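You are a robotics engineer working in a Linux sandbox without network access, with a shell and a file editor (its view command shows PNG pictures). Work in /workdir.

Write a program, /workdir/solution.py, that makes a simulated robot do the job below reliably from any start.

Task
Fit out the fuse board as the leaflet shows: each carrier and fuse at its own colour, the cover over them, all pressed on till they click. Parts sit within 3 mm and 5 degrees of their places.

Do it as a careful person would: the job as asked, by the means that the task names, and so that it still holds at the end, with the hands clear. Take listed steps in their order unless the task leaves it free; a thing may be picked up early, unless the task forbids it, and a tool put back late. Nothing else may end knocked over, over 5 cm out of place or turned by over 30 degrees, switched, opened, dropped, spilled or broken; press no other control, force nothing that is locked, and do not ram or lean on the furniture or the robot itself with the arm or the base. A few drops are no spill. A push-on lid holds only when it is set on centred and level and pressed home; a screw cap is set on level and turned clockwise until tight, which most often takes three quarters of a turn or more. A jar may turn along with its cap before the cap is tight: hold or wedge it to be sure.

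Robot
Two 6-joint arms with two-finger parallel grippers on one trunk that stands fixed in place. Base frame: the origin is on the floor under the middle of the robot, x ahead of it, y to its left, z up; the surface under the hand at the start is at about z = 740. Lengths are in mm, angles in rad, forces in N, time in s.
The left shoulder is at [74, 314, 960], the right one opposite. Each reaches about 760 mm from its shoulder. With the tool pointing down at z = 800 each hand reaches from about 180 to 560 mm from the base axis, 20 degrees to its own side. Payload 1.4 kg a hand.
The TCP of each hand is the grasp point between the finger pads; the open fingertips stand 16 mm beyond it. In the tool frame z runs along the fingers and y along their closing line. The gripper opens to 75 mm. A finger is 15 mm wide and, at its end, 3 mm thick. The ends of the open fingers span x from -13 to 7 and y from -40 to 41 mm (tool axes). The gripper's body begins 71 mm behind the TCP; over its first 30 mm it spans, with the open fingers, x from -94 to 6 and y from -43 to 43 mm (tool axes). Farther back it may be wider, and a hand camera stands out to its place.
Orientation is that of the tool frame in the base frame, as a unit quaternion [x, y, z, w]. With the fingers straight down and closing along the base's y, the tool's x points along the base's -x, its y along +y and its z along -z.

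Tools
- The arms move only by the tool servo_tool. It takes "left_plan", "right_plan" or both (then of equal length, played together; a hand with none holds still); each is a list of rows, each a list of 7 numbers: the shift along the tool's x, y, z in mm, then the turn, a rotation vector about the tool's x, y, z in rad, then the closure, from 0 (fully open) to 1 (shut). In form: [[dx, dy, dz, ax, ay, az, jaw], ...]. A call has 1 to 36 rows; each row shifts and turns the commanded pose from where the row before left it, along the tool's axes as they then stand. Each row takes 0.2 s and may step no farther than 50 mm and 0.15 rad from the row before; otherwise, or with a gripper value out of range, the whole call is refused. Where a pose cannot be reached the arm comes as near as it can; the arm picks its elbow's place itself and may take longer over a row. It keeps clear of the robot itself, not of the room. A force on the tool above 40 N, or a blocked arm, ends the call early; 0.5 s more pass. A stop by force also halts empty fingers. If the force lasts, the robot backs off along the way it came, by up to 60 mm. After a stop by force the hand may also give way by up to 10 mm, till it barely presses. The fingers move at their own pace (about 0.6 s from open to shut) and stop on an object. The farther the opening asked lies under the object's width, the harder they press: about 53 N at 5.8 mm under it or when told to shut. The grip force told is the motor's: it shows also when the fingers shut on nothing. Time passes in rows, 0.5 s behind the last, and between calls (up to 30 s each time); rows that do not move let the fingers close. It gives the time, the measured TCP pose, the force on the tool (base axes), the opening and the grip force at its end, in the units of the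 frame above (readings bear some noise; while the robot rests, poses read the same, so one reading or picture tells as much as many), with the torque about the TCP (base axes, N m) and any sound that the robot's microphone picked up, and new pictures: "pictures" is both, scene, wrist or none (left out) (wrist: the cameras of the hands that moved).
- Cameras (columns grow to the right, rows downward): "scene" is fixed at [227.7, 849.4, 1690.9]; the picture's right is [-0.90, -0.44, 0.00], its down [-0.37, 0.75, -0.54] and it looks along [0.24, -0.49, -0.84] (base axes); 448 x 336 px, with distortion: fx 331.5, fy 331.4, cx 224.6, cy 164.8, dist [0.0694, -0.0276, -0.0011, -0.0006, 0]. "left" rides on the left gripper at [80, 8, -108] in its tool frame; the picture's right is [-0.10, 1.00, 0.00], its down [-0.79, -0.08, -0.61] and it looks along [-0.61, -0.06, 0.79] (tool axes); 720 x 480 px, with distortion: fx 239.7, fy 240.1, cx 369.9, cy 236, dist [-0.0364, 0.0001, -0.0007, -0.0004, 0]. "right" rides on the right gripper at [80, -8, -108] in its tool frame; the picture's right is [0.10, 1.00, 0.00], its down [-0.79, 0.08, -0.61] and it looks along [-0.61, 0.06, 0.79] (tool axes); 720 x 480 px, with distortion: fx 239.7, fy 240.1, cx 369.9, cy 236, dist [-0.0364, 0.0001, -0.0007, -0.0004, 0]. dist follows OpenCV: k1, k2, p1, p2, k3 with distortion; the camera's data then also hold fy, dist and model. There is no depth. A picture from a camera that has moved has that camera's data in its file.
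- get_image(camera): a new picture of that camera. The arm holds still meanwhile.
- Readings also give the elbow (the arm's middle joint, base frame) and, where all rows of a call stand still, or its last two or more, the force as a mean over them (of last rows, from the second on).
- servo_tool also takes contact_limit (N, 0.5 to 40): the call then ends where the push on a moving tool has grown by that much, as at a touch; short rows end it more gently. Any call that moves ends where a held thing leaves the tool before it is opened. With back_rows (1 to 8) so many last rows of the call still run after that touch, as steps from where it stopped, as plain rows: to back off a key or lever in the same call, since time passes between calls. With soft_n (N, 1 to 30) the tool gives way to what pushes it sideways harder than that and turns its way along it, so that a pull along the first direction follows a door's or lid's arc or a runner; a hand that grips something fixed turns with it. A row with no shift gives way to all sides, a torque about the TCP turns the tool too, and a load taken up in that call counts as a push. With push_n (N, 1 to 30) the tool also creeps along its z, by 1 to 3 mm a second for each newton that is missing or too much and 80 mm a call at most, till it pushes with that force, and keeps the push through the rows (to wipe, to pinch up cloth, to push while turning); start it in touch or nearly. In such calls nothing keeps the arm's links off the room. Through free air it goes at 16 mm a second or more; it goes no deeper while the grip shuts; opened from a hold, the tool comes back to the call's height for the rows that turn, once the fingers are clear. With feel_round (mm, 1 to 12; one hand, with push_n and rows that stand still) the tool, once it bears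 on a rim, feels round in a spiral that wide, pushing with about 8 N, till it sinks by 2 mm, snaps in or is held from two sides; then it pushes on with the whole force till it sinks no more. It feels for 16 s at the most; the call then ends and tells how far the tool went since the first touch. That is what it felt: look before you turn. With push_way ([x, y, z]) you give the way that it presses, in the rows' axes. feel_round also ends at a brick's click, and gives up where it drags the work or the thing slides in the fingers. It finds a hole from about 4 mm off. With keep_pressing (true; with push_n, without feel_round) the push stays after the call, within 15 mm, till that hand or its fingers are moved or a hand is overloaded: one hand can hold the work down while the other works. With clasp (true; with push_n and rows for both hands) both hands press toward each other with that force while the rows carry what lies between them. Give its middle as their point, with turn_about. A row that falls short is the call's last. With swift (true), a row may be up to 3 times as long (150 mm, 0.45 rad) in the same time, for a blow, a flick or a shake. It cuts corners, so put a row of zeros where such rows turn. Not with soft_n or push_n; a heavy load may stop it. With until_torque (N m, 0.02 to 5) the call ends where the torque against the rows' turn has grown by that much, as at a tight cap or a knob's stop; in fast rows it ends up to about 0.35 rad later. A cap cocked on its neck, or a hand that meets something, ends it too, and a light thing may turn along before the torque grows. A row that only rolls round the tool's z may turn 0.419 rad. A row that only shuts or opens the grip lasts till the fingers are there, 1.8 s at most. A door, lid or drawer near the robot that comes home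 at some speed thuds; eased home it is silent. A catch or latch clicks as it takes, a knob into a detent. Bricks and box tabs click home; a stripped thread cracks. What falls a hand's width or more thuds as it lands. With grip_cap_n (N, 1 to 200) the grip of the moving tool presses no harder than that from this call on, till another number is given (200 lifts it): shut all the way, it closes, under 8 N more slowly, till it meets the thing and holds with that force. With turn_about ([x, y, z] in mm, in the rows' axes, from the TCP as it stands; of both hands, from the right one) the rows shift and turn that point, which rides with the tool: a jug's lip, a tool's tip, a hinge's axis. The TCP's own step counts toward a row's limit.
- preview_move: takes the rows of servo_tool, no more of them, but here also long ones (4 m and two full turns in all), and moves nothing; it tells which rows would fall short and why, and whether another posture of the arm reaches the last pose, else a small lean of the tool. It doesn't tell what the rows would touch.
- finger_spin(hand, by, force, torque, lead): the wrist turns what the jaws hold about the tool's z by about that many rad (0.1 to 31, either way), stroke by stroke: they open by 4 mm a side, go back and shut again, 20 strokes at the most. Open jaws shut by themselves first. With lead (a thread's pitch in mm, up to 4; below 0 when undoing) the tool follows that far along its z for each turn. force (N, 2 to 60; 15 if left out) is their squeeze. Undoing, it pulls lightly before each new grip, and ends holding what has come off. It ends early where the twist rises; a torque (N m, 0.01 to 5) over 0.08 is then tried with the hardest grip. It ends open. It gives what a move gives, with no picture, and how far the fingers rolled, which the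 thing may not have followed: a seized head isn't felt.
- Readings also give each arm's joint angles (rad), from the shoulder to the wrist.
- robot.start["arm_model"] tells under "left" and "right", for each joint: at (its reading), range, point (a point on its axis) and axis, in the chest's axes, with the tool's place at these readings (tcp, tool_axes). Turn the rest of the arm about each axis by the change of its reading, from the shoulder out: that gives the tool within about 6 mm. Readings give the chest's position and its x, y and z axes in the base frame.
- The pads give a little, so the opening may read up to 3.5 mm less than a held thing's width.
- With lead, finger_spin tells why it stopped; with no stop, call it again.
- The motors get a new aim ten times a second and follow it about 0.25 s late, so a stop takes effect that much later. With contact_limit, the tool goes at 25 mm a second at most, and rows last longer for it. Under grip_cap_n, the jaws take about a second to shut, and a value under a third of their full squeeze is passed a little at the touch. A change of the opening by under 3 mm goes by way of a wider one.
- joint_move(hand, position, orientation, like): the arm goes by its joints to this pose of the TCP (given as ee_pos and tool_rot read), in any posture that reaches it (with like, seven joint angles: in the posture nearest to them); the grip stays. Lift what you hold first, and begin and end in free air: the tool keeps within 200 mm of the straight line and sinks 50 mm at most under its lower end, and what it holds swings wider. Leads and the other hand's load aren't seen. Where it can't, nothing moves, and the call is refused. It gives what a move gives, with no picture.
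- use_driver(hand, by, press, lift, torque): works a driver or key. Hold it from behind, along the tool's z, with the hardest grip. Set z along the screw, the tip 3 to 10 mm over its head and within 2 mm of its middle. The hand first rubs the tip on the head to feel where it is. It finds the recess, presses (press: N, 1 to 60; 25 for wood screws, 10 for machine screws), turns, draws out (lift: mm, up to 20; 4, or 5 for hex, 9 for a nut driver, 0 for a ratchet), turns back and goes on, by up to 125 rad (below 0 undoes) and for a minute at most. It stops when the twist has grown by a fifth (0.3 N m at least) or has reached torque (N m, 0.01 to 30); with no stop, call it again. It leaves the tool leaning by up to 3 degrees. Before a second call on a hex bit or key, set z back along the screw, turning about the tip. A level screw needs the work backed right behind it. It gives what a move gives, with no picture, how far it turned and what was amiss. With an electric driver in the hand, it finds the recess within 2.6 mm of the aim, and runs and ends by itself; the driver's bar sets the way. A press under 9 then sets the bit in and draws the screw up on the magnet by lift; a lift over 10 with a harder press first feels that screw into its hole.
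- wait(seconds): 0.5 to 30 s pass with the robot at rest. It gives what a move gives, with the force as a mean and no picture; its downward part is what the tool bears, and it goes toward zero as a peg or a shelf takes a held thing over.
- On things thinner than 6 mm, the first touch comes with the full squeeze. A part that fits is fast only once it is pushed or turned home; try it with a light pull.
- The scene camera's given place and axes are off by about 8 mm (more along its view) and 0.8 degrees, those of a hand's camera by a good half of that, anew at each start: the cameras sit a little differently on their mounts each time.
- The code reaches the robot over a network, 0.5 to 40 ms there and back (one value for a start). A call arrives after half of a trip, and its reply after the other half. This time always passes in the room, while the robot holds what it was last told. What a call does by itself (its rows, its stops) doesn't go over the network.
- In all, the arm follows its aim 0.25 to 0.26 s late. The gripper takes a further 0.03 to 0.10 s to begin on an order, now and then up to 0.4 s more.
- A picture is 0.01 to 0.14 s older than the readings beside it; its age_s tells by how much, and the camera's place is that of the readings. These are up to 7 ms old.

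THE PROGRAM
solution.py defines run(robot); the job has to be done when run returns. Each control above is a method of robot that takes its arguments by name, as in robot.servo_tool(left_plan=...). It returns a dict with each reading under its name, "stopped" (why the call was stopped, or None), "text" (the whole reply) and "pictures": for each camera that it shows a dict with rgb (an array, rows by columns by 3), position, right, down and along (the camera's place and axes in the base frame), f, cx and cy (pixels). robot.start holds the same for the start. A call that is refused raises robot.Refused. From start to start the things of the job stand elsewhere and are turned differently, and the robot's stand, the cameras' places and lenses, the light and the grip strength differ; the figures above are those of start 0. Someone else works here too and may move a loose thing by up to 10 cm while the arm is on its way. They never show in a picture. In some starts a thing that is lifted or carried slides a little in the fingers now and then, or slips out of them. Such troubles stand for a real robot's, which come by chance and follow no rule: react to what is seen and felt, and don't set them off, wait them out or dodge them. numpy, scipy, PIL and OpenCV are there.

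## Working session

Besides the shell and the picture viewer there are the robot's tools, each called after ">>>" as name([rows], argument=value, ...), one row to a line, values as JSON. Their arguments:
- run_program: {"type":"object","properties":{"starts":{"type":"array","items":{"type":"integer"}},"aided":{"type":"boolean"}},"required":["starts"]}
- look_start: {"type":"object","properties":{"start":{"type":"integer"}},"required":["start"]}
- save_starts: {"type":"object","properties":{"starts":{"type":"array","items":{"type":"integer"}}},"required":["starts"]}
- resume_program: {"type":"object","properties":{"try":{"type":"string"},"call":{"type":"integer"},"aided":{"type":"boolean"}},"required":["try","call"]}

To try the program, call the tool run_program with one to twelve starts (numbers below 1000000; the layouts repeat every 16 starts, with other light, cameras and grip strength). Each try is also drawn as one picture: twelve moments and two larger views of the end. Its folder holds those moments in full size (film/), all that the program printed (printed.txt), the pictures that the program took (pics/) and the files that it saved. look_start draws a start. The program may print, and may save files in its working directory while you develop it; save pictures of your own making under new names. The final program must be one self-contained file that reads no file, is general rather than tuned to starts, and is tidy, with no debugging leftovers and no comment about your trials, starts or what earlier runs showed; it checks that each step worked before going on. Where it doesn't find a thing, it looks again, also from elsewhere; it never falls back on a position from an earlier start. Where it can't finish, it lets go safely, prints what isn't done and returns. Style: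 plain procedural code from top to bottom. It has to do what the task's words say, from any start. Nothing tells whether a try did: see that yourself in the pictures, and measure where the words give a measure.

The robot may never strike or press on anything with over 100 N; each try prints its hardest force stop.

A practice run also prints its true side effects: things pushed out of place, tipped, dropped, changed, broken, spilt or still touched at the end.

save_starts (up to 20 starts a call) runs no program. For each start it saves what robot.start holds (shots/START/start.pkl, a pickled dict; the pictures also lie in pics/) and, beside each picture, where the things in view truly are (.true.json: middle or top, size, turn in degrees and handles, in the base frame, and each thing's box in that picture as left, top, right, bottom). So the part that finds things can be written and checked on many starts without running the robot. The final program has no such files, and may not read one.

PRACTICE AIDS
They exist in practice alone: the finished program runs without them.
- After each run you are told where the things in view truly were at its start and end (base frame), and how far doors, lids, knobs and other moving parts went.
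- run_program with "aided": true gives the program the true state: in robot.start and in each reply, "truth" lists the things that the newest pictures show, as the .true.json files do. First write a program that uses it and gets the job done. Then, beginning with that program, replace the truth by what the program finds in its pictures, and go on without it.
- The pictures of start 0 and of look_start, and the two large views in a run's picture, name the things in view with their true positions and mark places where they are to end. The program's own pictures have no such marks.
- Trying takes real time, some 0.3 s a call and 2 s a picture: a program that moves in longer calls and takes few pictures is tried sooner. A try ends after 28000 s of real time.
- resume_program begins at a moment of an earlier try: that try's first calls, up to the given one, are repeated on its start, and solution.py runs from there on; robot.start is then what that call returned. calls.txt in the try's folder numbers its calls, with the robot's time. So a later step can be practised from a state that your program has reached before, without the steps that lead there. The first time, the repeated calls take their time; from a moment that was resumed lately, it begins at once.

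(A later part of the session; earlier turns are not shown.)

```bash
cd /workdir && cat p/08*.py p/09*.py p/10*.py
```

```text
# ---------------------------------------------------------------- what else stands on the table

TABLE = grid((130, 950), (-520, 920), 0, 4)
LEAFLET_LEAN = 0.47
PLATFORM = box(np.eye(4), (-200, -390, -100), (170, 390, 110))      # what the arms are mounted on


def fixtures(world):
    board = [] if world.board is None else board_boxes(world.board)
    return [PLATFORM] + board + world.leaflet + [(holder.pose, holder.half) for holder in world.holders]


def obstacles(world, *ignored):
    """Boxes for all that is known to stand on the table."""
    ignored = [*ignored, *(arm.load for arm in world.arms)]
    return fixtures(world) + [piece for part in world.parts if part.pose is not None
                              and not any(part is other for other in ignored) for piece in part_boxes(part, part.pose)]


def nearest_views(views, place):
    """The views that cover a place, the nearest last."""
    return sorted([view for view in views if in_sight(view, place[None])[0]],
                  key=lambda view: -length(view.camera[:3, 3] - place))


def track(view, part, reach):
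    """Refine the pose of a resting thing. Gives the share of its outline that the picture shows there."""
    axes = np.kron(np.eye(2), part.pose[:3, :3])
    spread = axes.T @ doubt((reach / 2, reach / 2, 0.15), (0.002, 0.002, reach / 150)) @ axes
    fit = fit_part(view, part, part.pose, spread, reach)
    dbg('   track %.2f'%fit.share,as_vector(inverse(part.pose)@fit.pose)*DEG) if part.kind!='holder' else 0  #D
    if fit.share > 0.4:
        part.pose = fit.pose
    return fit.share


def mean_over(views, images, points):
    """The mean of what the images, one for each view, show at these points; near views count most."""
    total = sum(sample(np.dstack([image * clear_mask(view), clear_mask(view)]), project(view, points))
                * (500 / length(points - view.camera[:3, 3])[..., None]) ** 4 for view, image in zip(views, images))
    return total[..., 0] / (total[..., 1] + 0.03)


def longest_run(flags):
    """The stretch of a row of shares in which they are most often above a half."""
    sums = np.r_[0, np.cumsum(flags - 0.5)]
    return slice(*np.unravel_index(np.triu(sums - sums[:, None]).argmax(), (len(sums),) * 2))


def find_table(views):
    """A tall box over the table top, which is grey from its front edge on."""
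    greys = [(view.rgb.min(2) > 0.85 * view.rgb.max(2)) & (view.rgb.min(2) > 0.5 * TABLE_GREY) for view in views]
    bare = mean_over(views, greys, TABLE)
    front = longest_run(bare[abs(TABLE[:, 0, 1] - 400) < 300].mean(0)).start
    corners = TABLE[longest_run(bare[:, front:front + 30].mean(1)), front:]
    return box(np.eye(4), corners[0, 0] - 500 * Z, corners[-1, -1] + 500 * Z)


def find_holders(world, views):
    """The two wooden holders: oblongs of their sizes that are more colourful than the table."""
    richness = [1 - view.rgb.min(2) / (view.rgb.max(2) + 1) for view in views]
    coloured, wooden = (mean_over(views, [np.interp(image, (0.12, 0.24, 0.42, 0.5), (0, 1, 1, vivid)) for image in richness],
                                  TABLE + 12 * Z) * (distance(TABLE, [world.table]) < -8) for vivid in (0.8, 0))
    for half in np.array([(100, 37.5, 7), (115, 42.5, 11)]):
        coloured[distance(TABLE, fixtures(world)) < 12] = 0
        matches = []
        for heading in np.radians(np.arange(0, 180, 3)):
            beyond = (abs(apply(pose(turn=-Z * heading), grid((-136, 137), (-136, 137), 0, 4))) - half)[..., :2]
            inner, ring = np.clip(0.5 - beyond.max(2) / 4, 0, 1), np.clip(2 - abs(beyond.max(2) - 8) / 4, 0, 1)
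            inside, ends, sides = (cv2.filter2D(np.float32(image), -1, area / area.sum(), borderType=1) for image, area in
                                   ((coloured, inner), (wooden, ring * beyond.argmin(2)), (wooden, ring * beyond.argmax(2))))
            match = inside - 0.5 * ends - 0.4 * sides
            matches.append((match.max(), heading, *TABLE.reshape(-1, 3)[match.argmax(), :2]))
        score, heading, x, y = max(matches)
        fits = []
        for shift in (0, -15, 15, -30, 30):
            holder = new_part("holder", "wood", CORNERS * half)
            holder.pose = pose((x, y, half[2]), Z * heading) @ pose(X * shift)
            shares = [track(view, holder, 10) for view in nearest_views(views, holder.pose[:3, 3])[-3:]]
            holder.pose = levelled(holder.pose, half[2])
            fits.append((sum(shares), holder))
        if score > 0.45:
            world.holders.append(max(fits, key=lambda fit: fit[0])[1])


def find_leaflet(arms, views):
    """A box for the leaning leaflet: the sheet on which both hands' cameras see the same print."""
    cells = np.array([grid((480, 1080), (-300, 780), z, 6) for z in range(40, 260, 8)])
    agreement = 1
    for arm in arms:
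        own = [view for view in views if view.arm is arm]
        greys = [view.rgb.min(2) for view in own]
        details = [cv2.GaussianBlur(grey, (0, 0), 1.5) - cv2.GaussianBlur(grey, (0, 0), 6) for grey in greys]
        agreement = agreement * mean_over(own, np.clip(details, -25, 25), cells)
    matches = []
    for heading in np.radians(np.arange(-39, 40, 3)):
        T = pose((0, 240, 0), Z * heading)
        feet = apply(T, grid((450, 1000), (-700, 700), 0, 6))
        sheet = sum(sample(layer, (feet + T[:3, 0] * z * np.tan(LEAFLET_LEAN) - cells[0, 0, 0])[..., :2] / 6)
                    for layer, z in zip(agreement, cells[:, 0, 0, 2]))
        match = cv2.GaussianBlur(cv2.blur(sheet, (1, 70)), (1, 31), 5)
        matches.append((match.max(), heading, *feet.reshape(-1, 3)[match.argmax()]))
    _, heading, *foot = max(matches)
    T = pose(foot, Z * heading)
    return [box(T @ pose(turn=Y * LEAFLET_LEAN), (-3, -230, 0), (60, 230, 300)), box(T, (70, -230, 0), (200, 230, 140))]


def search_part(world, part, views):
    """Look for a part all over the table. Its pose is None if the views do not show it."""
    marks = apply(world.board, MARKS[[i for i in range(8) if COLOURS[i % 4] == part.colour]])
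    others = [piece for other in world.parts if other is not part and other.kind != "cover"
              and other.pose is not None for piece in part_boxes(other, other.pose)]
    decoys = [(T, half + 4) for T, half in others + world.leaflet] + [(pose(place), np.array([21, 21, 4])) for place in marks]
    least, most = {"carrier": (450, 4000), "fuse": (60, 900), "cover": (300, 1400)}[part.kind]
    height, places, fits = part.rests[0][2] + mark(part)[2] + 4, [], []
    for view in views:
        pixels, areas = patches(view, part.colour)
        for pixel, area in zip(pixels, areas):
            place = on_level(view, pixel, height)[0]
            way = (place - view.camera[:3, 3]) @ view.camera[:3, :3]
            if (least < area * way[2] ** 3 / length(way) / view.focal.prod() < most
                    and distance(place, [world.table]) < 0
                    and not behind(on_level(view, pixel, height - 25), view.camera[:3, 3], decoys)[0]):
                places.append((length(way) - area / 100, place, view, pixel))
    tried = []
    for _, place, view, pixel in sorted(places, key=lambda entry: entry[0]):
        if len(tried) < 8 and all(length(place - other) > 25 for other in tried):
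            tried.append(place)
            eye = view.camera[:3, 3]
            second = [other for other in nearest_views(views, place) if length(other.camera[:3, 3] - eye) > 40][-1:]
            fits.append(guess_pose(part, pixel, second + [view], fixtures(world)))
    best = max(fits, key=lambda fit: fit.score, default=None)
    search_part.fits = fits  #D
    part.pose = best.pose if best and best.score > 0.35 else None


# ---------------------------------------------------------------- planning

# Balls (x, y, z, radius) round the hand's camera, its bracket, the finger racks, the body and the wrist.
HAND = np.array([(80, 0, -108, 24), (40, 0, -115, 22), (-8, 45, -74, 18), (-8, -45, -74, 18),
                 (-44, 0, -100, 55), (-44, 0, -160, 50)], float)
PAD = np.array([0.0, 0.0, 10.0])        # the point between the fingers at which parts are held
HALF_TURNS = pose(turn=[(0, 0, 0), (0, 0, np.pi)])
LIFT = 50.0
RELAY_COST = 2.0


def finger_balls(gap):
    """Points all over the fingers."""
    z = np.array([16, 11, 6, 0, -8, -20, -35, -54])
    backs = np.interp(z, FINGER_OUTLINE[:4, 2], FINGER_OUTLINE[:4, 0])
    thicknesses = np.interp(-z, -FINGER_OUTLINE[5:, 2], FINGER_OUTLINE[5:, 1] + 1.5)
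    return np.array([(x, side * (gap / 2 + y), height, 0) for height, back, thickness in zip(z, backs, thicknesses)
                     for x in np.linspace(back, 5.5, 3) for y in (0, thickness) for side in (-1, 1)])


def part_balls(part, T):
    """Points all over the underside of a part."""
    low = min(middle[2, 3] - half[2] for middle, half in part_boxes(part, np.eye(4)))
    points = [(x * part.half[0], y * part.half[1], low) for x in np.linspace(-1, 1, 9) for y in (-1, 0, 1)]
    return np.c_[apply(T, np.multiply(points, [1.8 if part.kind == "fuse" else 1, 1, 1])), np.zeros(len(points))]


def room(poses, balls, boxes):
    """How near the balls come to the table or to a box at each pose."""
    middles = apply(poses, balls[:, :3])
    return (np.minimum(distance(middles, boxes), middles[..., 2]) - balls[:, 3]).min(-1)


def opening_for(width):
    return min(width + 18, 75)


def holds_for(part):
    """The ways to hold a part: tool poses in its frame, its widths between the pads, and how awkward they are."""
    if part.kind == "cover":
        ways = [(heading, (0, 0, 44), 28, 0) for heading in np.arange(12) * np.pi / 12]
    elif part.kind == "fuse":
        ground = -7 if part.pose[2, 3] < 10 else -3
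        ways = [(0, (0, 0, ground), 13.5, 0), (0, (-4, 0, ground), 13.5, 0.1), (np.pi / 2, (0, 0, ground), 51, 1)]
    else:
        ways = [(0, (x, 0, 3.3), 26, (x / 15) ** 2) for x in (0, -10, 10, -24, 24)] + [(np.pi / 2, (0, 0, 2.5), 68, 0.8)]
    holds = []
    for (heading, place, width, cost), lean in itertools.product(ways, np.radians(np.arange(-66, 67, 6))):
        on_tiptoe = (6 * np.cos(lean) + 5.4 * abs(np.sin(lean))) * (part.kind == "fuse")
        holds.append((pose(place + Z * on_tiptoe, Z * heading) @ pose(turn=Y * (np.pi - lean)) @ pose(-PAD),
                      width, cost + lean ** 2))
    return [np.array(column) for column in zip(*holds)]


def strain(arm, poses, boxes, widths=None):
    """How near each tool pose is to the arm's limits or to a collision; infinite where it cannot be taken."""
    poses = poses.copy()
    ease = np.minimum(slack(joints_for(arm, poses)), slack(joints_for(arm, raised(poses, LIFT))) + 0.02)
    free = np.zeros(ease.shape)
    free[ease > 0] = room(poses[ease > 0], HAND, boxes)
    for width in () if widths is None else set(widths):
        chosen = (free > 0) & (widths == width)
        free[chosen] *= room(poses[chosen], finger_balls(opening_for(width)), boxes) > -1
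    return np.where(free > 0, 0.08 / (abs(ease) + 0.04) + 5 / (abs(free) + 3), np.inf)


def pick_variants(part):
    """Turns of the part that leave it as it is or that the closing fingers undo, with their costs."""
    turns = [(0, 0, 0), (0.2, 0, 0), (-0.2, 0, 0)]
    if part.kind == "carrier" and part.pose[2, 3] < 25:
        turns = list(itertools.product((0, -0.2, 0.2, -0.4, 0.4), [0], (0, -0.25, 0.25, -0.5, 0.5)))
    elif part.kind != "fuse":
        turns = turns[:1]
    return (pose(turn=turns)[:, None] @ HALF_TURNS).reshape(-1, 4, 4), np.repeat(8 * length(np.array(turns)), 2)


def seat_variants(part):
    """The equally good poses of a seated part in the board's frame, with their costs."""
    rolls = np.radians(np.arange(-40, 41, 8)) if part.kind == "fuse" else np.zeros(1)
    return (part.seat @ pose(turn=np.outer(rolls, X))[:, None] @ HALF_TURNS).reshape(-1, 4, 4), np.repeat(1.5 * abs(rolls), 2)


def free_spots(world, part):
    """Upright poses of a part on bare table, with costs for being near the edge or other things."""
    places = grid((230, 600), (-160, 620), part.rests[0][2], 35).reshape(-1, 1, 3)
    spots = pose(places, np.outer(np.arange(12) * np.pi / 6, Z)).reshape(-1, 4, 4)
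    outline = apply(raised(spots, 10), part_balls(part, np.eye(4))[:, :3])
    margin = np.minimum(distance(outline, obstacles(world, part)), -0.6 * distance(outline, [world.table])).min(1)
    return spots[margin > 12], 15 / margin[margin > 12]


def plan_step(world, part):
    """The first grasp and its goal on the easiest way to the seat, by way of up to two stops on the table."""
    boxes = obstacles(world, part)
    holds, widths, awkwardness = holds_for(part)
    variants, variant_costs = pick_variants(part)
    seats, seat_costs = seat_variants(part)
    picks = [strain(arm, part.pose @ variants[:, None] @ holds, boxes, widths) + variant_costs[:, None] + awkwardness
             for arm in world.arms]
    ends = np.array([1.5 * strain(arm, world.board @ seats[:, None] @ holds, boxes, widths) + seat_costs[:, None]
                     + 0.5 * awkwardness for arm in world.arms])
    ends[..., (widths > 20) & (part.kind == "fuse")] = np.inf
    totals = np.min(picks, 1, keepdims=True) + ends
    if totals.min() > RELAY_COST + 1.5:
        spots, spot_costs = free_spots(world, part)
        stops = np.array([strain(arm, spots[:, None] @ holds, boxes) for arm in world.arms])
        onward = ends
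        for _ in range(2):
            rest = (stops + awkwardness + onward.min(1, keepdims=True)).min((0, 2), initial=np.inf)
            onward = np.concatenate([ends, stops + (rest + spot_costs + RELAY_COST)[:, None]], 1)
        totals = np.min(picks, 1, keepdims=True) + onward
    if totals.min() == np.inf:
        raise Trouble("no grasp is within reach")
    side, goal, hold = np.unravel_index(totals.argmin(), totals.shape)
    return SimpleNamespace(arm=world.arms[side], hold=holds[hold], width=widths[hold],
                           cost=totals.min(),  #D
                           variant=variants[picks[side][:, hold].argmin()],
                           seat=seats[goal] if goal < len(seats) else None,
                           spot=spots[goal - len(seats)] if goal >= len(seats) else None)


# ---------------------------------------------------------------- getting about and looking

TUCKED = np.array([0, -0.45, 1.75, 1.3, 0, 0])      # drawn in, with the camera overlooking the table
PARKING = {"left": 0.7, "right": -0.3}
OUTLOOKS = {"left": (0.9, 0.3, -0.2, -0.7), "right": (-0.1, 0.4, 0.9)}


def tucked(swing):
    return np.r_[swing, TUCKED[1:]]


def eased_path(arm, stops):
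    """Joint values, a row each, through these stops, with a gentle start and end."""
    spans = np.maximum(abs(np.diff(stops, axis=0)).max(1) / 0.11,
                       length(np.diff(tool_at(arm, stops)[:, :3, 3], axis=0)) / 35)
    reached = np.r_[0, np.cumsum(spans + 1e-6)]
    steps = (1 - np.cos(np.linspace(0, np.pi, int(1.5 * reached[-1]) + 4)[1:])) / 2 * reached[-1]
    return np.stack([np.interp(steps, reached, joint) for joint in stops.T], 1)


def travel(world, arm, goal, gap=None):
    """Go to these joints, drawing the arm in on the way as far as it takes to clear everything."""
    for other in world.arms:
        if other is not arm and not other.parked:
            park(world, other)
    arm.parked = False
    balls = np.vstack([HAND, finger_balls(max(arm.gap, gap or 0))] + ([part_balls(arm.load, arm.grip)] if arm.load else []))
    for share in (0, 0.05, 0.1, 0.2, 0.35, 0.6, 1):
        path = eased_path(arm, np.array([arm.q, *(q + share * (tucked(q[0]) - q) for q in (arm.q, goal)), goal]))
        free = room(tool_at(arm, path), balls, obstacles(world))
        if free.min() > min(20, free[0] - 2, free[-1] - 2):
            break
    if not follow(arm, path, gap=gap):
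        raise Trouble("the arm was stopped on its way")


def park(world, arm):
    if not arm.parked:
        arm.parked = True
        travel(world, arm, tucked(PARKING[arm.name]))
        arm.parked = True


def look(arm):
    """A view from the hand camera, once the arm has come to rest."""
    for _ in range(5):
        before = arm.q
        play(arm, [arm.aim], picture=True)
        if abs(arm.q - before).max() < 0.0015:
            break
    return new_view(arm, arm.reply["pictures"][arm.name])


def look_at(world, arm, place, away, roll, lean=0.0):
    """A view with the fingers pointing at a place, as nearly as may be from so far away, so rolled and leant."""
    choices = np.array(list(itertools.product(away + np.arange(0, 400, 20), roll * np.array([1, 0.7, 0.4, 0]),
                                              np.arange(0, 1.25, 0.1))))
    heading = np.arctan2(*(place - arm.base[:3, 3])[1::-1])
    poses = (pose(place, Z * heading) @ pose(turn=np.outer(np.pi - choices[:, 2], Y))
             @ pose(np.outer(choices[:, 0], -Z), np.outer(choices[:, 1], Z)))
    q = joints_for(arm, poses)
    usable = (slack(q) > 0.03) & (q[:, 2] > 0.7) & (room(poses, np.r_[HAND, finger_balls(75)[::7]], obstacles(world)) > 30)
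    costs = np.where(usable, abs(choices - [away, roll, lean]) @ [0.01, 1.5, 0.7], np.inf)
    travel(world, arm, q[costs.argmin()] if usable.any() else tucked(heading), None if arm.load else 75)
    return look(arm)


def look_around(world, offset=0.0):
    """Views of the whole table from both hands."""
    views = []
    for arm in world.arms:
        for swing in OUTLOOKS[arm.name]:
            travel(world, arm, tucked(swing) + offset * np.array([0.5, 1, -0.5, 0, 0, 1]), None if arm.load else 75)
            views.append(look(arm))
    return views


def board_sightings(views):
    """The views that show the board, each with the board's pose as its camera has it."""
    for view in views:
        fit = search_board(view)
        if fit:
            view.board, view.spread = inverse(view.camera) @ fit.pose, fit.spread
            yield view


def get_bearings(world):
    """Calibrate the cameras and the arms, and find the table and all that is on it."""
    for arm in world.arms:
        follow(arm, eased_path(arm, np.array([arm.q, tucked(arm.q[0]), tucked(PARKING[arm.name])])), gap=75)
        arm.parked = True
    views = look_around(world)
    for arm in world.arms:
        calibrate_camera(arm, [view for view in views if view.arm is arm])
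    sightings = list(board_sightings(views)) or list(board_sightings(look_around(world, 0.25)))
    if not sightings:
        raise Trouble("the board is not to be seen")
    for arm in [*world.arms[::-1], None]:
        calibrate(world, sightings)
        for view in views:
            view.camera = tool_at(view.arm, view.q) @ view.arm.mount
        world.table, world.leaflet = find_table(views), find_leaflet(world.arms, views)
        if arm:
            sightings += board_sightings([look_at(world, arm, world.board[:3, 3] + 30 * Z, *stance)
                                          for stance in ((170, 0, 0.6), (130, -1.2, 0.2), (120, 0, 0), (130, 1.2, 0.2))])
    find_things(world, views)


def find_things(world, views):
    """Find the holders and all parts that are not yet seated."""
    world.holders = []
    find_holders(world, views)
    loose = [part for part in world.parts if not part.seated]
    for part in loose:
        part.pose = None
    for part in loose:
        search_part(world, part, views)


def move_board(world, T):
    """Note where the board stands now, with all that is seated on it."""
    if length(as_vector(inverse(world.board) @ levelled(T, 0)) * [1, 1, 1, 100, 100, 100]) > 6:
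        world.board = levelled(T, 0)
    for part in world.parts:
        if part.seated:
            part.pose = world.board @ part.seat


def survey(world):
    """Look over the whole table afresh, from other places than last time."""
    world.surveys += 1
    views = look_around(world, 0.12 * (world.surveys % 3))
    fits = [search_board(view, seated_boxes(world)) for view in views]
    if any(fits):
        move_board(world, max(filter(None, fits), key=lambda fit: fit.hits).pose)
    find_things(world, views)


def seated_boxes(world):
    return [piece for part in world.parts if part.seated and part.kind != "cover" for piece in part_boxes(part, part.pose)]


def inspect(world, part):
    """Find a part's pose from two close views."""
    if part.pose is None:
        raise Trouble("it is not to be seen")
    place = apply(part.pose, [mark(part)])[0]
    arm = min(world.arms, key=lambda arm: length(place - arm.base[:3, 3]) + 100 * arm.parked)
    rolls = sorted((-0.8, 0.8), key=lambda roll: abs(roll - arm.q[5]))
    search_part(world, part, [look_at(world, arm, place, 100, roll) for roll in rolls])
    if part.pose is None:
        raise Trouble("it is no longer where it was")
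```

```bash
cd /workdir && cat p/11*.py p/12*.py; cat src/debug.py; cat build.py; cat show.sh; cat ed.py
```

```text
# ---------------------------------------------------------------- handling the parts

# Heights above its seat at which a part is lined up on its way down, and at which it first touches.
STAGES = {"carrier": (40, 21, 14), "fuse": (34, 14, 6.5), "cover": (72, 44, 27, 19)}
FOOT = {"carrier": -21, "fuse": 0, "cover": -30}


def lowering(arm, depth):
    """The turn of the shoulder alone that lowers the fingers so far."""
    return np.eye(6)[1] * depth / -jacobian(arm, arm.q, apply(tool_at(arm, arm.q), [PAD])[0])[2, 1]


def hovering(arm, T, height):
    """The pose from which the shoulder alone lowers the tool to T."""
    return tool_at(arm, reachable(arm, T) - lowering(arm, height))


def touch_down(arm, T):
    """Lower the hand by the shoulder alone, softly, till it rests on something at about the height of T."""
    step = lowering(arm, apply(tool_at(arm, arm.q) - T, [PAD])[0, 2] + 7)
    play(arm, [arm.q + lead(arm, arm.q, step) + share * step for share in (0, 0.25, 0.5, 0.75, 1, 1)])


def press(arm, force):
    """Press straight down with the robot's own force control, then take the force off again."""
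    rows = [[0, 0, 0, 0, 0, 0, arm.jaw]] * 30
    way = (tool_at(arm, arm.q)[:3, :3].T @ -Z).tolist()
    take_readings(arm, arm.robot.servo_tool(**{arm.name + "_plan": rows}, push_n=force, push_way=way))
    note('press',arm)  #D
    regain_command(arm)


def set_gap(arm, gap):
    play(arm, [arm.aim] * 5, gap=gap)


def rise(arm, height):
    """Lift the hand straight up, or along the shoulder's arc where that is out of reach."""
    goal = raised(tool_at(arm, arm.q), height)
    if slack(joints_for(arm, goal)) > -0.02:
        return glide(arm, goal, 5)
    return follow(arm, eased_path(arm, np.array([arm.q, arm.q - np.eye(6)[1] * height / 500])))


def texture(view, part):
    """The fine detail of a picture; for a fuse, only the changes between paint and bare metal."""
    greyness = view.rgb.min(2) / (view.rgb.max(2) + 20)
    shade = greyness if part.kind == "fuse" else np.log(view.rgb + 30)
    return cv2.GaussianBlur(shade, (0, 0), 0.8) - cv2.GaussianBlur(shade, (0, 0), 3)


def skin(view, part, T):
    """Points on those faces of a part that the view shows and that do not mirror their surroundings."""
    if part.kind == "fuse":
        return apply(T, grid((-19, 19), (-2.5, 2.6), 6.3, 0.5).reshape(-1, 3))
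    cube = np.random.default_rng(0).normal(size=(1500, 3))
    cube /= abs(cube).max(1, keepdims=True)
    boxes = part_boxes(part, T)
    points = np.vstack([apply(middle, cube[:int(25 * half.sum())] * (half + 0.01)) for middle, half in boxes])
    return points[in_sight(view, points, boxes)]


def fit_grip(arm):
    """Find by its outline how far along the load the fingers have closed, and keep the picture."""
    view, part = look(arm), arm.load
    along = np.r_[unit(np.cross(tool_at(arm, arm.q)[2, :3], Y)), 0, 0, 0]
    axes = np.kron(np.eye(2), arm.grip[:3, :3])
    spread = axes.T @ (doubt((0.05, 0.5, 0.05), (0.003, 0.001, 0.006)) + 3 * np.outer(along, along)) @ axes
    if part.kind == "cover":
        spread += doubt(1, (0.003, 0.003, 0.02))
    fit = fit_part(view, part, tool_at(arm, arm.q) @ arm.grip, spread, 4)
    dbg('   grip share %.2f'%fit.share,'change',as_vector(inverse(tool_at(arm, arm.q)@arm.grip)@fit.pose)*DEG)  #D
    arm.grip, arm.grip_view = inverse(tool_at(arm, arm.q)) @ fit.pose, view


def follow_cover(arm, view):
    """Follow by its outline how the cover swings and turns on its knob."""
    tool = tool_at(arm, arm.q)
    axes = np.kron(np.eye(2), arm.grip[:3, :3])
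    swing = np.r_[np.cross(Y, arm.grip[:3, 3] - PAD), Y] @ axes
    loose = np.outer(swing, swing) * 0.03 ** 2 + doubt(0, (0, 0, 0.02)) + axes.T @ doubt((1, 0.2, 1), 0.002) @ axes
    kept = best = fit_part(view, arm.load, tool @ arm.grip, doubt(0.02, 0.0005), 1)
    for swung, turned in itertools.product((0, -0.06, 0.06, -0.13, 0.13), (0, -0.05, 0.05)):
        if best.share < 0.9:
            start = tool @ pose(PAD, Y * swung) @ pose(-PAD) @ arm.grip @ pose(turn=Z * turned)
            best = max(best, fit_part(view, arm.load, start, loose, 4), key=lambda fit: fit.share)
    if best.share > kept.share + 0.06:
        dbg('   SWING %.2f %.2f'%(kept.share,best.share),as_vector(inverse(tool@arm.grip)@best.pose)*DEG)  #D
        arm.grip = inverse(tool) @ best.pose


def check_grip(arm, view):
    """Follow a load that slides or turns between the fingers, by comparing it with the kept picture."""
    if arm.gap < arm.width - 5:
        raise Trouble("it slipped out of the fingers")
    if arm.load.kind == "cover":
        return follow_cover(arm, view)
    kept, tool = arm.grip_view, tool_at(arm, arm.grip_view.q)
    slides = grid((-10, 10.1), (-2, 2.1), 0, 0.25).reshape(-1, 3)
    across = unit(np.cross(arm.mount[:3, 3] - PAD, Y))
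    moves = pose(PAD + slides[:, :1] * across, slides[:, 1:2] * Y / 8) @ pose(-PAD)
    pixels = project(kept, apply(tool @ moves @ inverse(tool), skin(kept, arm.load, tool @ arm.grip)))
    now, before = sample(texture(view, arm.load), pixels), sample(texture(kept, arm.load), pixels[len(moves) // 2])
    matches = unit((now - now.mean(1, keepdims=True)).reshape(len(moves), -1)) @ unit((before - before.mean(0)).ravel())
    best = (matches - 0.13 * slides.any(1)).argmax()
    if slides[best].any() or matches[best]<.7: dbg('   SLIDE',slides[best][:2]*[1,57.3/8],'%.2f %.2f'%(matches[len(moves)//2],matches[best]))  #D
    if matches[best] < 0.35:
        raise Trouble("it has shifted between the fingers")
    if slides[best].any():
        arm.grip, arm.grip_view = moves[best] @ arm.grip, view


def pick_up(world, part, step):
    """Grasp a part, looking at it again on the way down, and lift it."""
    arm, grasp = step.arm, step.variant @ step.hold
    travel(world, arm, np.clip(joints_for(arm, raised(part.pose @ grasp, LIFT)), LOWEST, HIGHEST), opening_for(step.width))
    above = 22 if part.kind == "cover" else 15
    for reach in (8, 4, 3, 3):
        if track(look(arm), part, reach) < 0.45:
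            raise Trouble("it is no longer where it was")
        goal = raised(part.pose @ grasp, above)
        if reach == 8:
            glide(arm, goal)
        elif settle(arm, goal, PAD, 1.5, rounds=1):
            break
        settle(arm, goal, PAD, 1.0)
    goal = part.pose @ grasp
    if part.kind == "fuse":
        glide(arm, hovering(arm, goal, 4), 4)
        touch_down(arm, goal)
        dbg('   touched at %.1f'%(apply(tool_at(arm, arm.q) - goal, [PAD])[0, 2]))  #D
        goal = raised(goal, apply(tool_at(arm, arm.q) - goal, [PAD])[0, 2])
    else:
        glide(arm, goal, 4)
        settle(arm, goal, PAD, 1.3, height=0.9, rounds=4)
    miss = as_vector(inverse(goal) @ tool_at(arm, arm.q))
    note('at grasp %s'%(miss*DEG),arm)  #D
    set_gap(arm, 0)
    note('shut',arm)  #D
    if not step.width - 4 < arm.gap < step.width + 2.5:
        raise Trouble("the fingers did not close on it squarely")
    arm.load, arm.width, arm.grip = part, step.width, inverse(step.hold @ pose(miss[:3] * [1, 0, 1], miss[3:] * Y))
    fit_grip(arm)
    rise(arm, LIFT)
    check_grip(arm, look(arm))


def let_go(arm):
    """Open the fingers and take the hand up and away."""
    if arm.load:
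        arm.load.pose, arm.load = tool_at(arm, arm.q) @ arm.grip, None
    play(arm, [arm.q] * 2)
    for gap in (arm.gap + 4, opening_for(arm.gap)):
        set_gap(arm, gap)
    rise(arm, LIFT)


def set_down(world, arm, spot):
    """Stand the load on the table."""
    goal = spot @ inverse(arm.grip)
    travel(world, arm, reachable(arm, raised(goal, LIFT)))
    glide(arm, hovering(arm, goal, 6))
    touch_down(arm, goal)
    let_go(arm)


def reachable(arm, T):
    q = joints_for(arm, T)
    if slack(q) < -0.03:
        raise Trouble("a pose is out of reach")
    return q


def sight_board(world, arm):
    """Where the board is for the hand, from a picture that also shows the load."""
    view = look(arm)
    check_grip(arm, view)
    boxes = seated_boxes(world) + part_boxes(arm.load, tool_at(arm, arm.q) @ arm.grip)[arm.load.kind == "cover":]
    fit = (fit_board(view, world.board, doubt(4, 0.012), (10, 6, 4, 3, 2), [(T, half + 1) for T, half in boxes])
           or search_board(view, boxes))
    if not fit or length(fit.pose[:3, 3] - world.board[:3, 3]) > 15:
        raise Trouble("the board is no longer where it was")
    compare(world,arm,view,fit)  #D
    return fit.pose


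def land(world, arm, landing):
    """Bring the load to just over a pose on the board, checking by eye till it is there, and lower it."""
    span = max(arm.load.half[0], 35)
    for _ in range(5):
        goal = sight_board(world, arm) @ landing @ inverse(arm.grip)
        if settle(arm, hovering(arm, goal, 5), foot(arm), 0.9, span, rounds=1):
            break
        settle(arm, hovering(arm, goal, 5), foot(arm), 0.7, span, rounds=5)
    touch_down(arm, goal)


def foot(arm):
    """The middle of the load's underside, in the tool's frame."""
    return apply(arm.grip, [FOOT[arm.load.kind] * Z])[0]


def offset_from(world, arm, place):
    """How far the load's foot is seen to be from where it is at a pose on the board."""
    wanted = sight_board(world, arm) @ place @ inverse(arm.grip)
    return (apply(tool_at(arm, arm.q), [foot(arm)]) - apply(wanted, [foot(arm)]))[0]


def press_home(world, arm, seat):
    """Press the load till it clicks. If it is nearly home but does not, take hold of it higher up."""
    clicks = arm.clicks
    for force in (24, 30):
        push(arm, foot(arm), -15 * Z)
        note('push',arm)  #D
        if arm.clicks == clicks:
            press(arm, force)
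        if arm.clicks > clicks or offset_from(world, arm, seat)[2] > 4.5 or force == 30:
            return
        held = tool_at(arm, arm.q) @ arm.grip
        set_gap(arm, arm.width + 6)
        settle(arm, raised(tool_at(arm, arm.q), 2), PAD, 1.0, height=1, rounds=3)
        set_gap(arm, 0)
        arm.grip[::2, 3] = (inverse(tool_at(arm, arm.q)) @ held)[::2, 3]
        fit_grip(arm)


def seat_load(world, arm, seat):
    """Line the load up over its seat, feel that it goes in, and press it on till it clicks."""
    part, clicks = arm.load, arm.clicks
    *stages, touch = STAGES[part.kind]
    STATE.seat=seat  #D
    travel(world, arm, reachable(arm, raised(world.board @ seat @ inverse(arm.grip), stages[0])))
    for height in stages[1:]:
        glide(arm, raised(sight_board(world, arm) @ seat @ inverse(arm.grip), height), 4)
    for shift in (0, 0, 1.2, -1.2, 0, 2.4, -2.4):
        landing = raised(seat @ pose(X * shift), touch)
        land(world, arm, landing)
        if part.kind != "fuse":
            push(arm, foot(arm), -7 * Z)
        miss = offset_from(world, arm, landing)
        # Where the load rests on top, its height is known, and with it its distance from the camera.
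        sight = unit(arm.mount[:3, 3] - arm.grip[:3, 3])
        error = sight * np.clip(-miss[2] / (tool_at(arm, arm.q)[2, :3] @ sight), -5, 5) * (part.kind != "cover")
        entered = miss[2] < -3.5
        dbg('landed',miss,'corrected',miss+tool_at(arm, arm.q)[:3, :3] @ error)  #D
        if not entered:
            arm.grip[:3, 3] += error
        if arm.clicks == clicks and (entered or length(miss + tool_at(arm, arm.q)[:3, :3] @ error) < 1):
            press_home(world, arm, seat)
        if arm.clicks > clicks:
            offset_from(world,arm,seat); dbg('seated')  #D
            part.seated = True
            let_go(arm)
            return move_board(world, world.board)
        glide(arm, raised(sight_board(world, arm) @ seat @ inverse(arm.grip), stages[-1]), 4)
    raise Trouble("it did not click home")


# ---------------------------------------------------------------- the job

def put_aside(world, arm):
    """Stand the load on the easiest free spot of the table."""
    spots, costs = free_spots(world, arm.load)
    costs += strain(arm, spots @ inverse(arm.grip), obstacles(world))
    set_down(world, arm, spots[(costs + length(spots[:, :3, 3] - tool_at(arm, arm.q)[:3, 3]) / 500).argmin()])


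def clear_hands(world):
    """After trouble: bring both hands up and empty."""
    for arm in world.arms:
        if arm.load and arm.gap > arm.width - 5:
            rise(arm, LIFT)
            put_aside(world, arm)
        elif not arm.parked:
            let_go(arm)


def fit_out(world, part):
    """Bring one part to its seat, looking afresh whenever something goes wrong."""
    for _ in range(8):
        try:
            inspect(world, part)
            step = plan_step(world, part)
            show_step(world,part,step)  #D
            pick_up(world, part, step)
            if step.seat is not None:
                return seat_load(world, step.arm, step.seat)
            set_down(world, step.arm, step.spot)
        except Trouble as trouble:
            print(f"{part.name}: {trouble}; looking again")
            on_trouble(world,part,trouble)  #D
            clear_hands(world)
            survey(world)
    raise Trouble(f"the {part.name} could not be seated")


def run(robot):
    world = SimpleNamespace(arms=[new_arm(robot, "left", 1), new_arm(robot, "right", -1)], board=None, leaflet=[],
                            holders=[], surveys=0, parts=[*map(new_carrier, range(4)), *map(new_fuse, range(4)), new_cover()])
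    try:
        world=restore(world,robot)  #D
        if world.board is None:  #D
            get_bearings(world)  #D
        #F get_bearings(world)
        for part in world.parts:
            if part.seated: continue  #D
            checkpoint(world,part)  #D
            fit_out(world, part)
    except (Trouble, robot.Refused) as trouble:
        print(f"Giving up: {trouble}. Not seated:", ", ".join(part.name for part in world.parts if not part.seated))
    for arm in world.arms:
        park(world, arm)

import builtins,pickle,base64,time,copy,traceback,zlib
np.set_printoptions(suppress=True,precision=1,linewidth=220)
LOG=open('dev.txt','w'); DEG=np.array([1,1,1,57.3,57.3,57.3]); STATE=SimpleNamespace(calls=0,pics=0,views=[],world=None,t0=time.time(),done=0)
def dbg(*a): builtins.print('%d/%d'%(STATE.calls,STATE.pics),*a,file=LOG,flush=True)
def note(tag,arm):
    r=arm.reply; dbg(tag,'pad',apply(tool_at(arm,arm.q),[PAD])[0],'F',r[arm.name+'_wrist_force'],'gap',arm.gap,r['stopped'] or '',r.get('heard') or '',[l[:230] for l in r['text'].split('\n') if not l.startswith(('left_','right_','left joints','right joints','chest','time_s','heard'))] or '')
def tname(p): return 'clear fuse cover' if p.kind=='cover' else p.colour+(' fuse carrier' if p.kind=='carrier' else ' fuse')
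def compare(world,arm,view,fit):
    seat=STATE.seat; p=arm.load; S=fit.pose@levelled(seat,seat[2,3]); P=tool_at(arm,arm.q)@arm.grip
    e=np.r_[(inverse(S)@P)[:3,3],as_vector(inverse(fit.pose@seat)@P)[3:]]*DEG; t={t['name']:t for t in arm.reply.get('truth',[])}; s=''
    if tname(p) in t and 'slate fuse board' in t:
        b=t['slate fuse board']; B=pose([*b['centre'][:2],740],Z*np.radians(b['yaw']))@pose(Y*9.5)@levelled(seat,seat[2,3]); x=t[tname(p)]
        s='true %s yaw %.0f tilt %s'%(apply(inverse(B),[x['centre']])[0]-13*Z*(p.kind=='cover'),(x['yaw']-b['yaw']+90)%180-90,x['tilt'])
    dbg('  off seat',e,s,'board %d %.2f'%(fit.hits,fit.share),fit.pose[:3,3]-world.board[:3,3])
def show_step(world,p,st):
    v=as_vector(st.variant if st.variant[0,0]>0 else st.variant@HALF_TURNS[1])[3:]
    dbg('==',p.name,as_vector(p.pose)[:3],'tilt %.0f'%np.degrees(np.arccos(p.pose[2,2])),'score',sorted([round(float(f.score),2) for f in search_part.fits])[::-1][:2],st.arm.name,'lean %.0f width %.0f x %.0f cost %.1f'%(np.degrees(np.arcsin(-st.hold[2,0])),st.width,apply(st.hold,[PAD])[0,0],st.cost),v if length(v)>.01 else '','seat roll %.0f'%np.degrees(np.arccos(st.seat[2,2])) if st.seat is not None else st.spot[:3,3])
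def on_trouble(world,p,t):
    dbg('!!',p.name,t,[a.reply['stopped'] for a in world.arms]); STATE.troubles=getattr(STATE,'troubles',0)+1
    if STATE.troubles>MAX_TROUBLE: raise KeyboardInterrupt
def plain(world):
    w=copy.copy(world); w.parts=[SimpleNamespace(pose=p.pose,seated=p.seated) for p in world.parts]
    w.holders=[SimpleNamespace(pose=h.pose,half=h.half) for h in world.holders]
    w.arms=[SimpleNamespace(**{**vars(a),'robot':None,'reply':None,'grip_view':getattr(getattr(a,'grip_view',None),'pic',None),'load':None if a.load is None else [p is a.load for p in world.parts].index(True)}) for a in world.arms]
    return copy.deepcopy(w)
def revive(w,robot=None):
    parts=[*map(new_carrier,range(4)),*map(new_fuse,range(4)),new_cover()]
    for p,s in zip(parts,w.parts): vars(p).update(vars(s))
    w.parts=parts
    for a in w.arms:
        a.adrift=False; a.robot=robot; a.load=None if a.load is None else parts[a.load]
        if robot: a.reply=robot.start
    return w
def checkpoint(world,part):
    pickle.dump(plain(world),open('ck%d.pkl'%STATE.calls,'wb')); dbg('#### checkpoint',part.name,'real %.0f cpu %.0f'%(time.time()-STATE.t0,time.process_time()))
    STATE.done+=1
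    if STATE.done>MAX_PARTS: raise KeyboardInterrupt
def restore(world,robot):
    if RESUME: world=revive(pickle.loads(zlib.decompress(base64.b64decode(RESUME))),robot); STATE.calls=RESUME_CALL
    STATE.world=world
    for a in world.arms:
        if a.load: a.grip_view=new_view(a,robot.start['pictures'][a.name])
    return world
_new_view=new_view
def new_view(arm,picture):
    v=_new_view(arm,picture); x=SimpleNamespace(**{**vars(v),'rgb':None,'arm':arm.name}); x.pic=v.pic=STATE.pics; x.call=STATE.calls
    x.where=[f.name for f in traceback.extract_stack()][-3]; x.truth=arm.reply.get('truth'); x.world=plain(STATE.world); STATE.views.append(x); return v
class Counted:
    def __init__(s,r): s.r=r; s.start=r.start; s.Refused=r.Refused
    def __getattr__(s,n):
        def f(**kw):
            r=getattr(s.r,n)(**kw); STATE.calls+=1; STATE.pics+=bool(r.get('pictures'))
            if r.get('stopped') or r.get('heard'): dbg('   >>',n,(r.get('stopped') or '')[:150],r.get('heard') or '')
            return r
        return f
_run=run
def run(robot):
    try: _run(Counted(robot))
    except KeyboardInterrupt: pass
    except Exception: dbg(traceback.format_exc()[-900:]); builtins.print(traceback.format_exc()[-150:])
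    finally: pickle.dump(STATE.views,open('views.pkl','wb')); dbg('end real %.0f cpu %.0f'%(time.time()-STATE.t0,time.process_time()))
import sys,glob,re,base64,zlib
o=dict(a.split('=') for a in sys.argv[1:] if '=' in a)
s=''.join(open(f).read() for f in sorted(glob.glob('/workdir/p/*.py')))
if 'final' in sys.argv:
    s=''.join(l.replace('#F ','') for l in s.splitlines(True) if not l.rstrip().endswith('#D'))
    s=re.sub(r'\n+(# -{20})',r'\n\n\n\1',s)
else:
    s+=open('/workdir/src/debug.py').read()+'\nMAX_PARTS=%s; MAX_TROUBLE=%s; RESUME=None\n'%(o.get('parts',99),o.get('trouble',6))
    if 'ck' in o: s+='RESUME=%r; RESUME_CALL=%s\n'%(base64.b64encode(zlib.compress(open(o['ck'],'rb').read())),re.findall(r'ck(\d+)',o['ck'])[0])
    if 'at' in o:
        import pickle
        r,c=o['at'].split(':'); v=[v for v in pickle.load(open('/workdir/runs/%s/views.pkl'%r,'rb')) if v.call==int(c)][0]
        s+='RESUME=%r; RESUME_CALL=%s\n'%(base64.b64encode(zlib.compress(pickle.dumps(v.world))),c)
    if 'exp' in o: s+=open(o['exp']).read()
open('/workdir/solution.py','w').write(s); compile(s,'solution.py','exec'); print(len(s.splitlines()),'lines')
#!/bin/bash
for d in "$@"; do echo "--- $d"; grep -v "nudge\|shut\|checkpoint\|>>.*snap$\|resync\|at grasp\|touched at" runs/$d/dev.txt | awk '/off seat|track/{p=$0;next} /seated$/{print p;next} /!!/{print p} {print}' | sed 's/pad \[[^]]*\]//; s/board [0-9]* \(0\...\).*/b\1/; s/F \[.*, \([-0-9.]*\)\] gap/F \1 gap/; s/\[None, None\]//; s/corrected.*//; s/ -\?0\. -\?0\. -\?0\. *\]/]/; s/seat roll 0//' | tr -s ' ' | cut -c1-${W:-140}; done
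import glob
def rep(old,new):
    hits=[(f,open(f).read()) for f in sorted(glob.glob('/workdir/p/*.py'))+['/workdir/src/debug.py']]
    hits=[(f,s) for f,s in hits if old in s]
    assert len(hits)==1 and hits[0][1].count(old)==1,(len(hits),old[:70])
    open(hits[0][0],'w').write(hits[0][1].replace(old,new))
def fun(name,new):
    "replace a whole top-level function"
    import re
    for f in sorted(glob.glob('/workdir/p/*.py')):
        s=open(f).read(); m=re.search(r'^def %s\(.*?(?=\n\n\n|\n*\Z)'%name,s,re.S|re.M)
        if m: open(f,'w').write((s[:m.start()]+new.strip('\n')+s[m.end():]) if new else s[:m.start()]+s[m.end():].lstrip('\n')); return
    assert 0,name
```

View /workdir/start0/pics/000_scene.png

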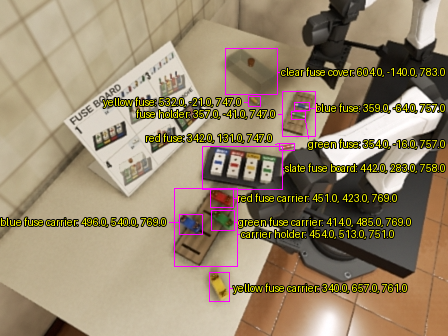

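```bash
cd /workdir && cat dev.py t39.py t44.py t38.py; ls runs | tail -20
```

```text
import glob,pickle,sys,os
for f in sorted(glob.glob('/workdir/p/0*.py'))+sorted(glob.glob('/workdir/p/1*.py')): exec(compile(open(f).read(),f,'exec'))
np.set_printoptions(suppress=True,precision=2,linewidth=220)
LOGS=sorted(glob.glob('runs/022*/log.pkl')+glob.glob('runs/014*/log.pkl'),key=lambda f:int(f.split('start')[1].split('/')[0]))
def load(f):
    st,log=pickle.load(open(f,'rb')); robot=SimpleNamespace(start=st)
    arms={'left':new_arm(robot,'left',1),'right':new_arm(robot,'right',-1)}; V=[]
    for i,e in enumerate(log):
        if e['r'].get('pictures'):
            a=arms[e['h']]; take_readings(a,e['r']); v=new_view(a,e['r']['pictures'][e['h']]); v.tag=e['tag']; v.i=i; v.lead=e['qs'][-1]-a.q
            v.truth={t['name']:t for t in e['r'].get('truth',[])}; V.append(v)
    return arms,V
def sheet(ims,cols,name='v/a.png'):
    ims=list(ims)
    while len(ims)%cols: ims.append(ims[0]*0)
    cv2.imwrite(name,np.vstack([np.hstack(ims[i:i+cols]) for i in range(0,len(ims),cols)])[...,::-1])
def crop(v,c,r,size=360,pts=(),text='',img=None):
    s=size/(2*r); M=np.array([[s,0,size/2-s*c[0]],[0,s,size/2-s*c[1]]]); im=cv2.warpAffine(np.uint8(np.clip(v.rgb,0,255)) if img is None else img,M,(size,size),flags=cv2.INTER_CUBIC)
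    for P,col in zip(pts,[(255,0,255),(0,255,255),(255,255,255)]):
        for u in np.reshape(P,(-1,2)): cv2.circle(im,tuple(np.int32((M@np.r_[u,1])*8)),8,col,-1,cv2.LINE_AA,3)
    cv2.putText(im,text,(3,13),0,.45,(255,0,255),1); return im
def ready(f):
    "calibrated views; truth mapped into the calibrated frame"
    arms,V=load(f); c='cal/'+f.split('/')[1]+'.pkl'; os.makedirs('cal',exist_ok=True); w=SimpleNamespace(arms=list(arms.values()))
    for a in w.arms:
        calibrate_camera(a,[v for v in V if v.tag=='survey' and v.arm is a])
        for v in V:
            if v.arm is a and v.tag!='survey': v.rgb*=a.balance
    if not os.path.exists(c):
        W=[]
        for v in V:
            v.camera=tool_at(v.arm,v.q)@v.arm.mount
            if v.tag in('survey','board'):
                fit=search_board(v)
                if fit: v.board=inverse(v.camera)@fit.pose; v.spread=fit.spread; W.append(v)
        calibrate(w,W); print(f,len(W),np.sqrt((w.misses[28:]**2).mean()).round(2),[(a.zero*1000).round() for a in w.arms])
        pickle.dump((w.board,[(a.base,a.zero,a.mount) for a in w.arms]),open(c,'wb'))
    w.board,A=pickle.load(open(c,'rb'))
    for a,(b,z,m) in zip(w.arms,A): a.base,a.zero,a.mount=b,z,m
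    t=[v.truth['slate fuse board'] for v in V if 'slate fuse board' in v.truth][0]
    w.G=w.board@inverse(pose([*t['centre'][:2],0],Z*np.radians(t['yaw']))@pose(Y*9.5))
    for v in V:
        v.camera=tool_at(v.arm,v.q)@v.arm.mount; v.clear=None
        v.true={n:w.G@pose(np.array(t['centre'])-740*Z,Z*np.radians(t['yaw'])) for n,t in v.truth.items()}
    return w,V
def tname(p): return 'clear fuse cover' if p.kind=='cover' else p.colour+(' fuse carrier' if p.kind=='carrier' else ' fuse')
def scene(f):
    w,V=ready(f); U=[v for v in V if v.tag in('survey',)]; w.holders=[]; w.table=find_table(U); w.leaflet=find_leaflet(w.arms,U); find_holders(w,U)
    w.parts=[*map(new_carrier,range(4)),*map(new_fuse,range(4)),new_cover()]
    return w,V,U
def dbg(*a): print(*a)
DEG=np.array([1,1,1,57.3,57.3,57.3])
def views_of(run):
    run=glob.glob('/workdir/runs/'+run)[0]; V=pickle.load(open(run+'/views.pkl','rb')); files=[f for f in sorted(glob.glob(run+'/pics/*.png')) if not os.path.basename(f).startswith('000')]
    for v in V: v.file=files[v.pic-1+len(files)-V[-1].pic]
    return {v.pic:v for v in V}
def open_view(v):
    if v.rgb is not None: return v
    w=v.world; parts=[*map(new_carrier,range(4)),*map(new_fuse,range(4)),new_cover()]
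    for p,s in zip(parts,w.parts): vars(p).update(vars(s))
    w.parts=parts
    for a in w.arms: a.load=None if a.load is None else parts[a.load]
    v.arm=[a for a in w.arms if a.name==v.arm][0]; v.rgb=cv2.imread(v.file)[...,::-1]*v.arm.balance; v.true={t['name']:t for t in v.truth or []}
    return v
def outline_px(v,p,T): return project(v,apply(T,part_outline(p,(inverse(T)@v.camera)[:3,3])[0]))
if os.path.exists('/workdir/v/a.png'): os.remove('/workdir/v/a.png')
from dev import *
if os.path.exists('v/a.png'): os.remove('v/a.png')
ims=[]; size=int(sys.argv[1]); R=float(sys.argv[2])
for arg in sys.argv[3:]:
    r,ii=arg.split(':'); V=views_of(r); K=sorted(V)
    for i in ii.split(','):
        i=min(K,key=lambda k:abs(k-int(i)-.1)); v=open_view(V[i]); a=v.arm; n=open_view(V[K[min(K.index(i)+1,len(K)-1)]])
        pad=apply(tool_at(a,v.q),[PAD*(11 if v.where=='look_at' else 1)])[0]
        if a.load is None:
            k=min(range(9),key=lambda k:1e9 if v.world.parts[k].pose is None else length(v.world.parts[k].pose[:3,3]-pad)); p=v.world.parts[k]; T=p.pose if n.world.parts[k].pose is None else n.world.parts[k].pose
        else: p=a.load; T=tool_at(a,v.q)@(n.arm.grip if n.arm.load else a.grip)
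        ims+=[crop(v,project(v,T[:3,3]),R,size,[outline_px(v,p,T)],text='%s %d %s'%(r[-2:],i,v.where))]
sheet(ims,1400//size)
from dev import *
def tex(view,mode):
    m=view.rgb.min(2); M=view.rgb.max(2); g=[m,m-.25*M,m-.25*M][mode]
    g=cv2.GaussianBlur(g,(0,0),0.8)-cv2.GaussianBlur(g,(0,0),3)
    if mode!=1: g=g/(cv2.GaussianBlur(M,(0,0),6)+20)
    return g[...,None]*np.ones(2,np.float32)
for r,k,others in (('030',46,(48,60,62)),('030',77,(80,90,106)),('030',111,(114,120,122)),('030',141,(143,)),('034',6,(8,9,30,41)),('035',6,(8,13,18,21))):
  V=views_of(r+'_start8')
  kept=open_view(V[k]); arm=open_view(V[k+1]).arm; tool=tool_at(arm,kept.q)
  for o in others:
    view=open_view(V[o]); s=''
    for w,mode in ((2.5,0),(2.5,1),(2.5,2)):
        skin=apply(tool@arm.grip,grid((-19,19),(-w,w+.1),6.3,.5).reshape(-1,3))
        slides = grid((-10, 10.1), (-2, 2.1), 0, 0.25).reshape(-1, 3)
        across = unit(np.cross(arm.mount[:3, 3] - PAD, Y))
        moves = pose(PAD + slides[:, :1] * across, slides[:, 1:2] * Y / 8) @ pose(-PAD)
        shown = sample(tex(view,mode), project(kept, apply(tool @ moves @ inverse(tool), skin))); ref=sample(tex(kept,mode), project(kept, skin))
        shown=(shown-shown.mean(1,keepdims=True)).reshape(len(moves), -1); ref=(ref-ref.mean(0)).ravel()
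        matches = unit(shown) @ unit(ref)
        best = matches.argmax(); s+=' | %5.2f %5.1f %.2f %.2f'%(*slides[best][:2]*[1,57.3/8],matches[len(moves)//2],matches[best])
    print(r,k,o,s)
from dev import *
import time
W=pickle.load(open('worlds.pkl','rb'))
for k,w in W.items():
    o=[]; t=time.time()
    for p in w.parts:
        s=''
        for n in range(4):
            try: st=plan_step(w,p)
            except Trouble: s+='X'; break
            H=st.hold; v=as_vector(st.variant if st.variant[0,0]>0 else st.variant@HALF_TURNS[1])[3:]
            s+='%s%.0f%s%s(%.1f)'%(st.arm.name[0].upper(),np.degrees(np.arcsin(-H[2,0])),'e' if st.width>40 else '','~' if length(v)>.01 else '',st.cost)
            if st.seat is not None: break
            p.pose=st.spot
        p.pose=w.board@p.seat; o.append(s)
    print(k,' '.join(o),round(time.time()-t))
025_start12
025_start8
026_start8
027_start8
028_start8
029_start8
030_start8
031_start8
032_start8
033_start8
034_start8
035_start8
036_start0
036_start1
036_start12
036_start14
036_start2
036_start4
036_start6
036_start7
```

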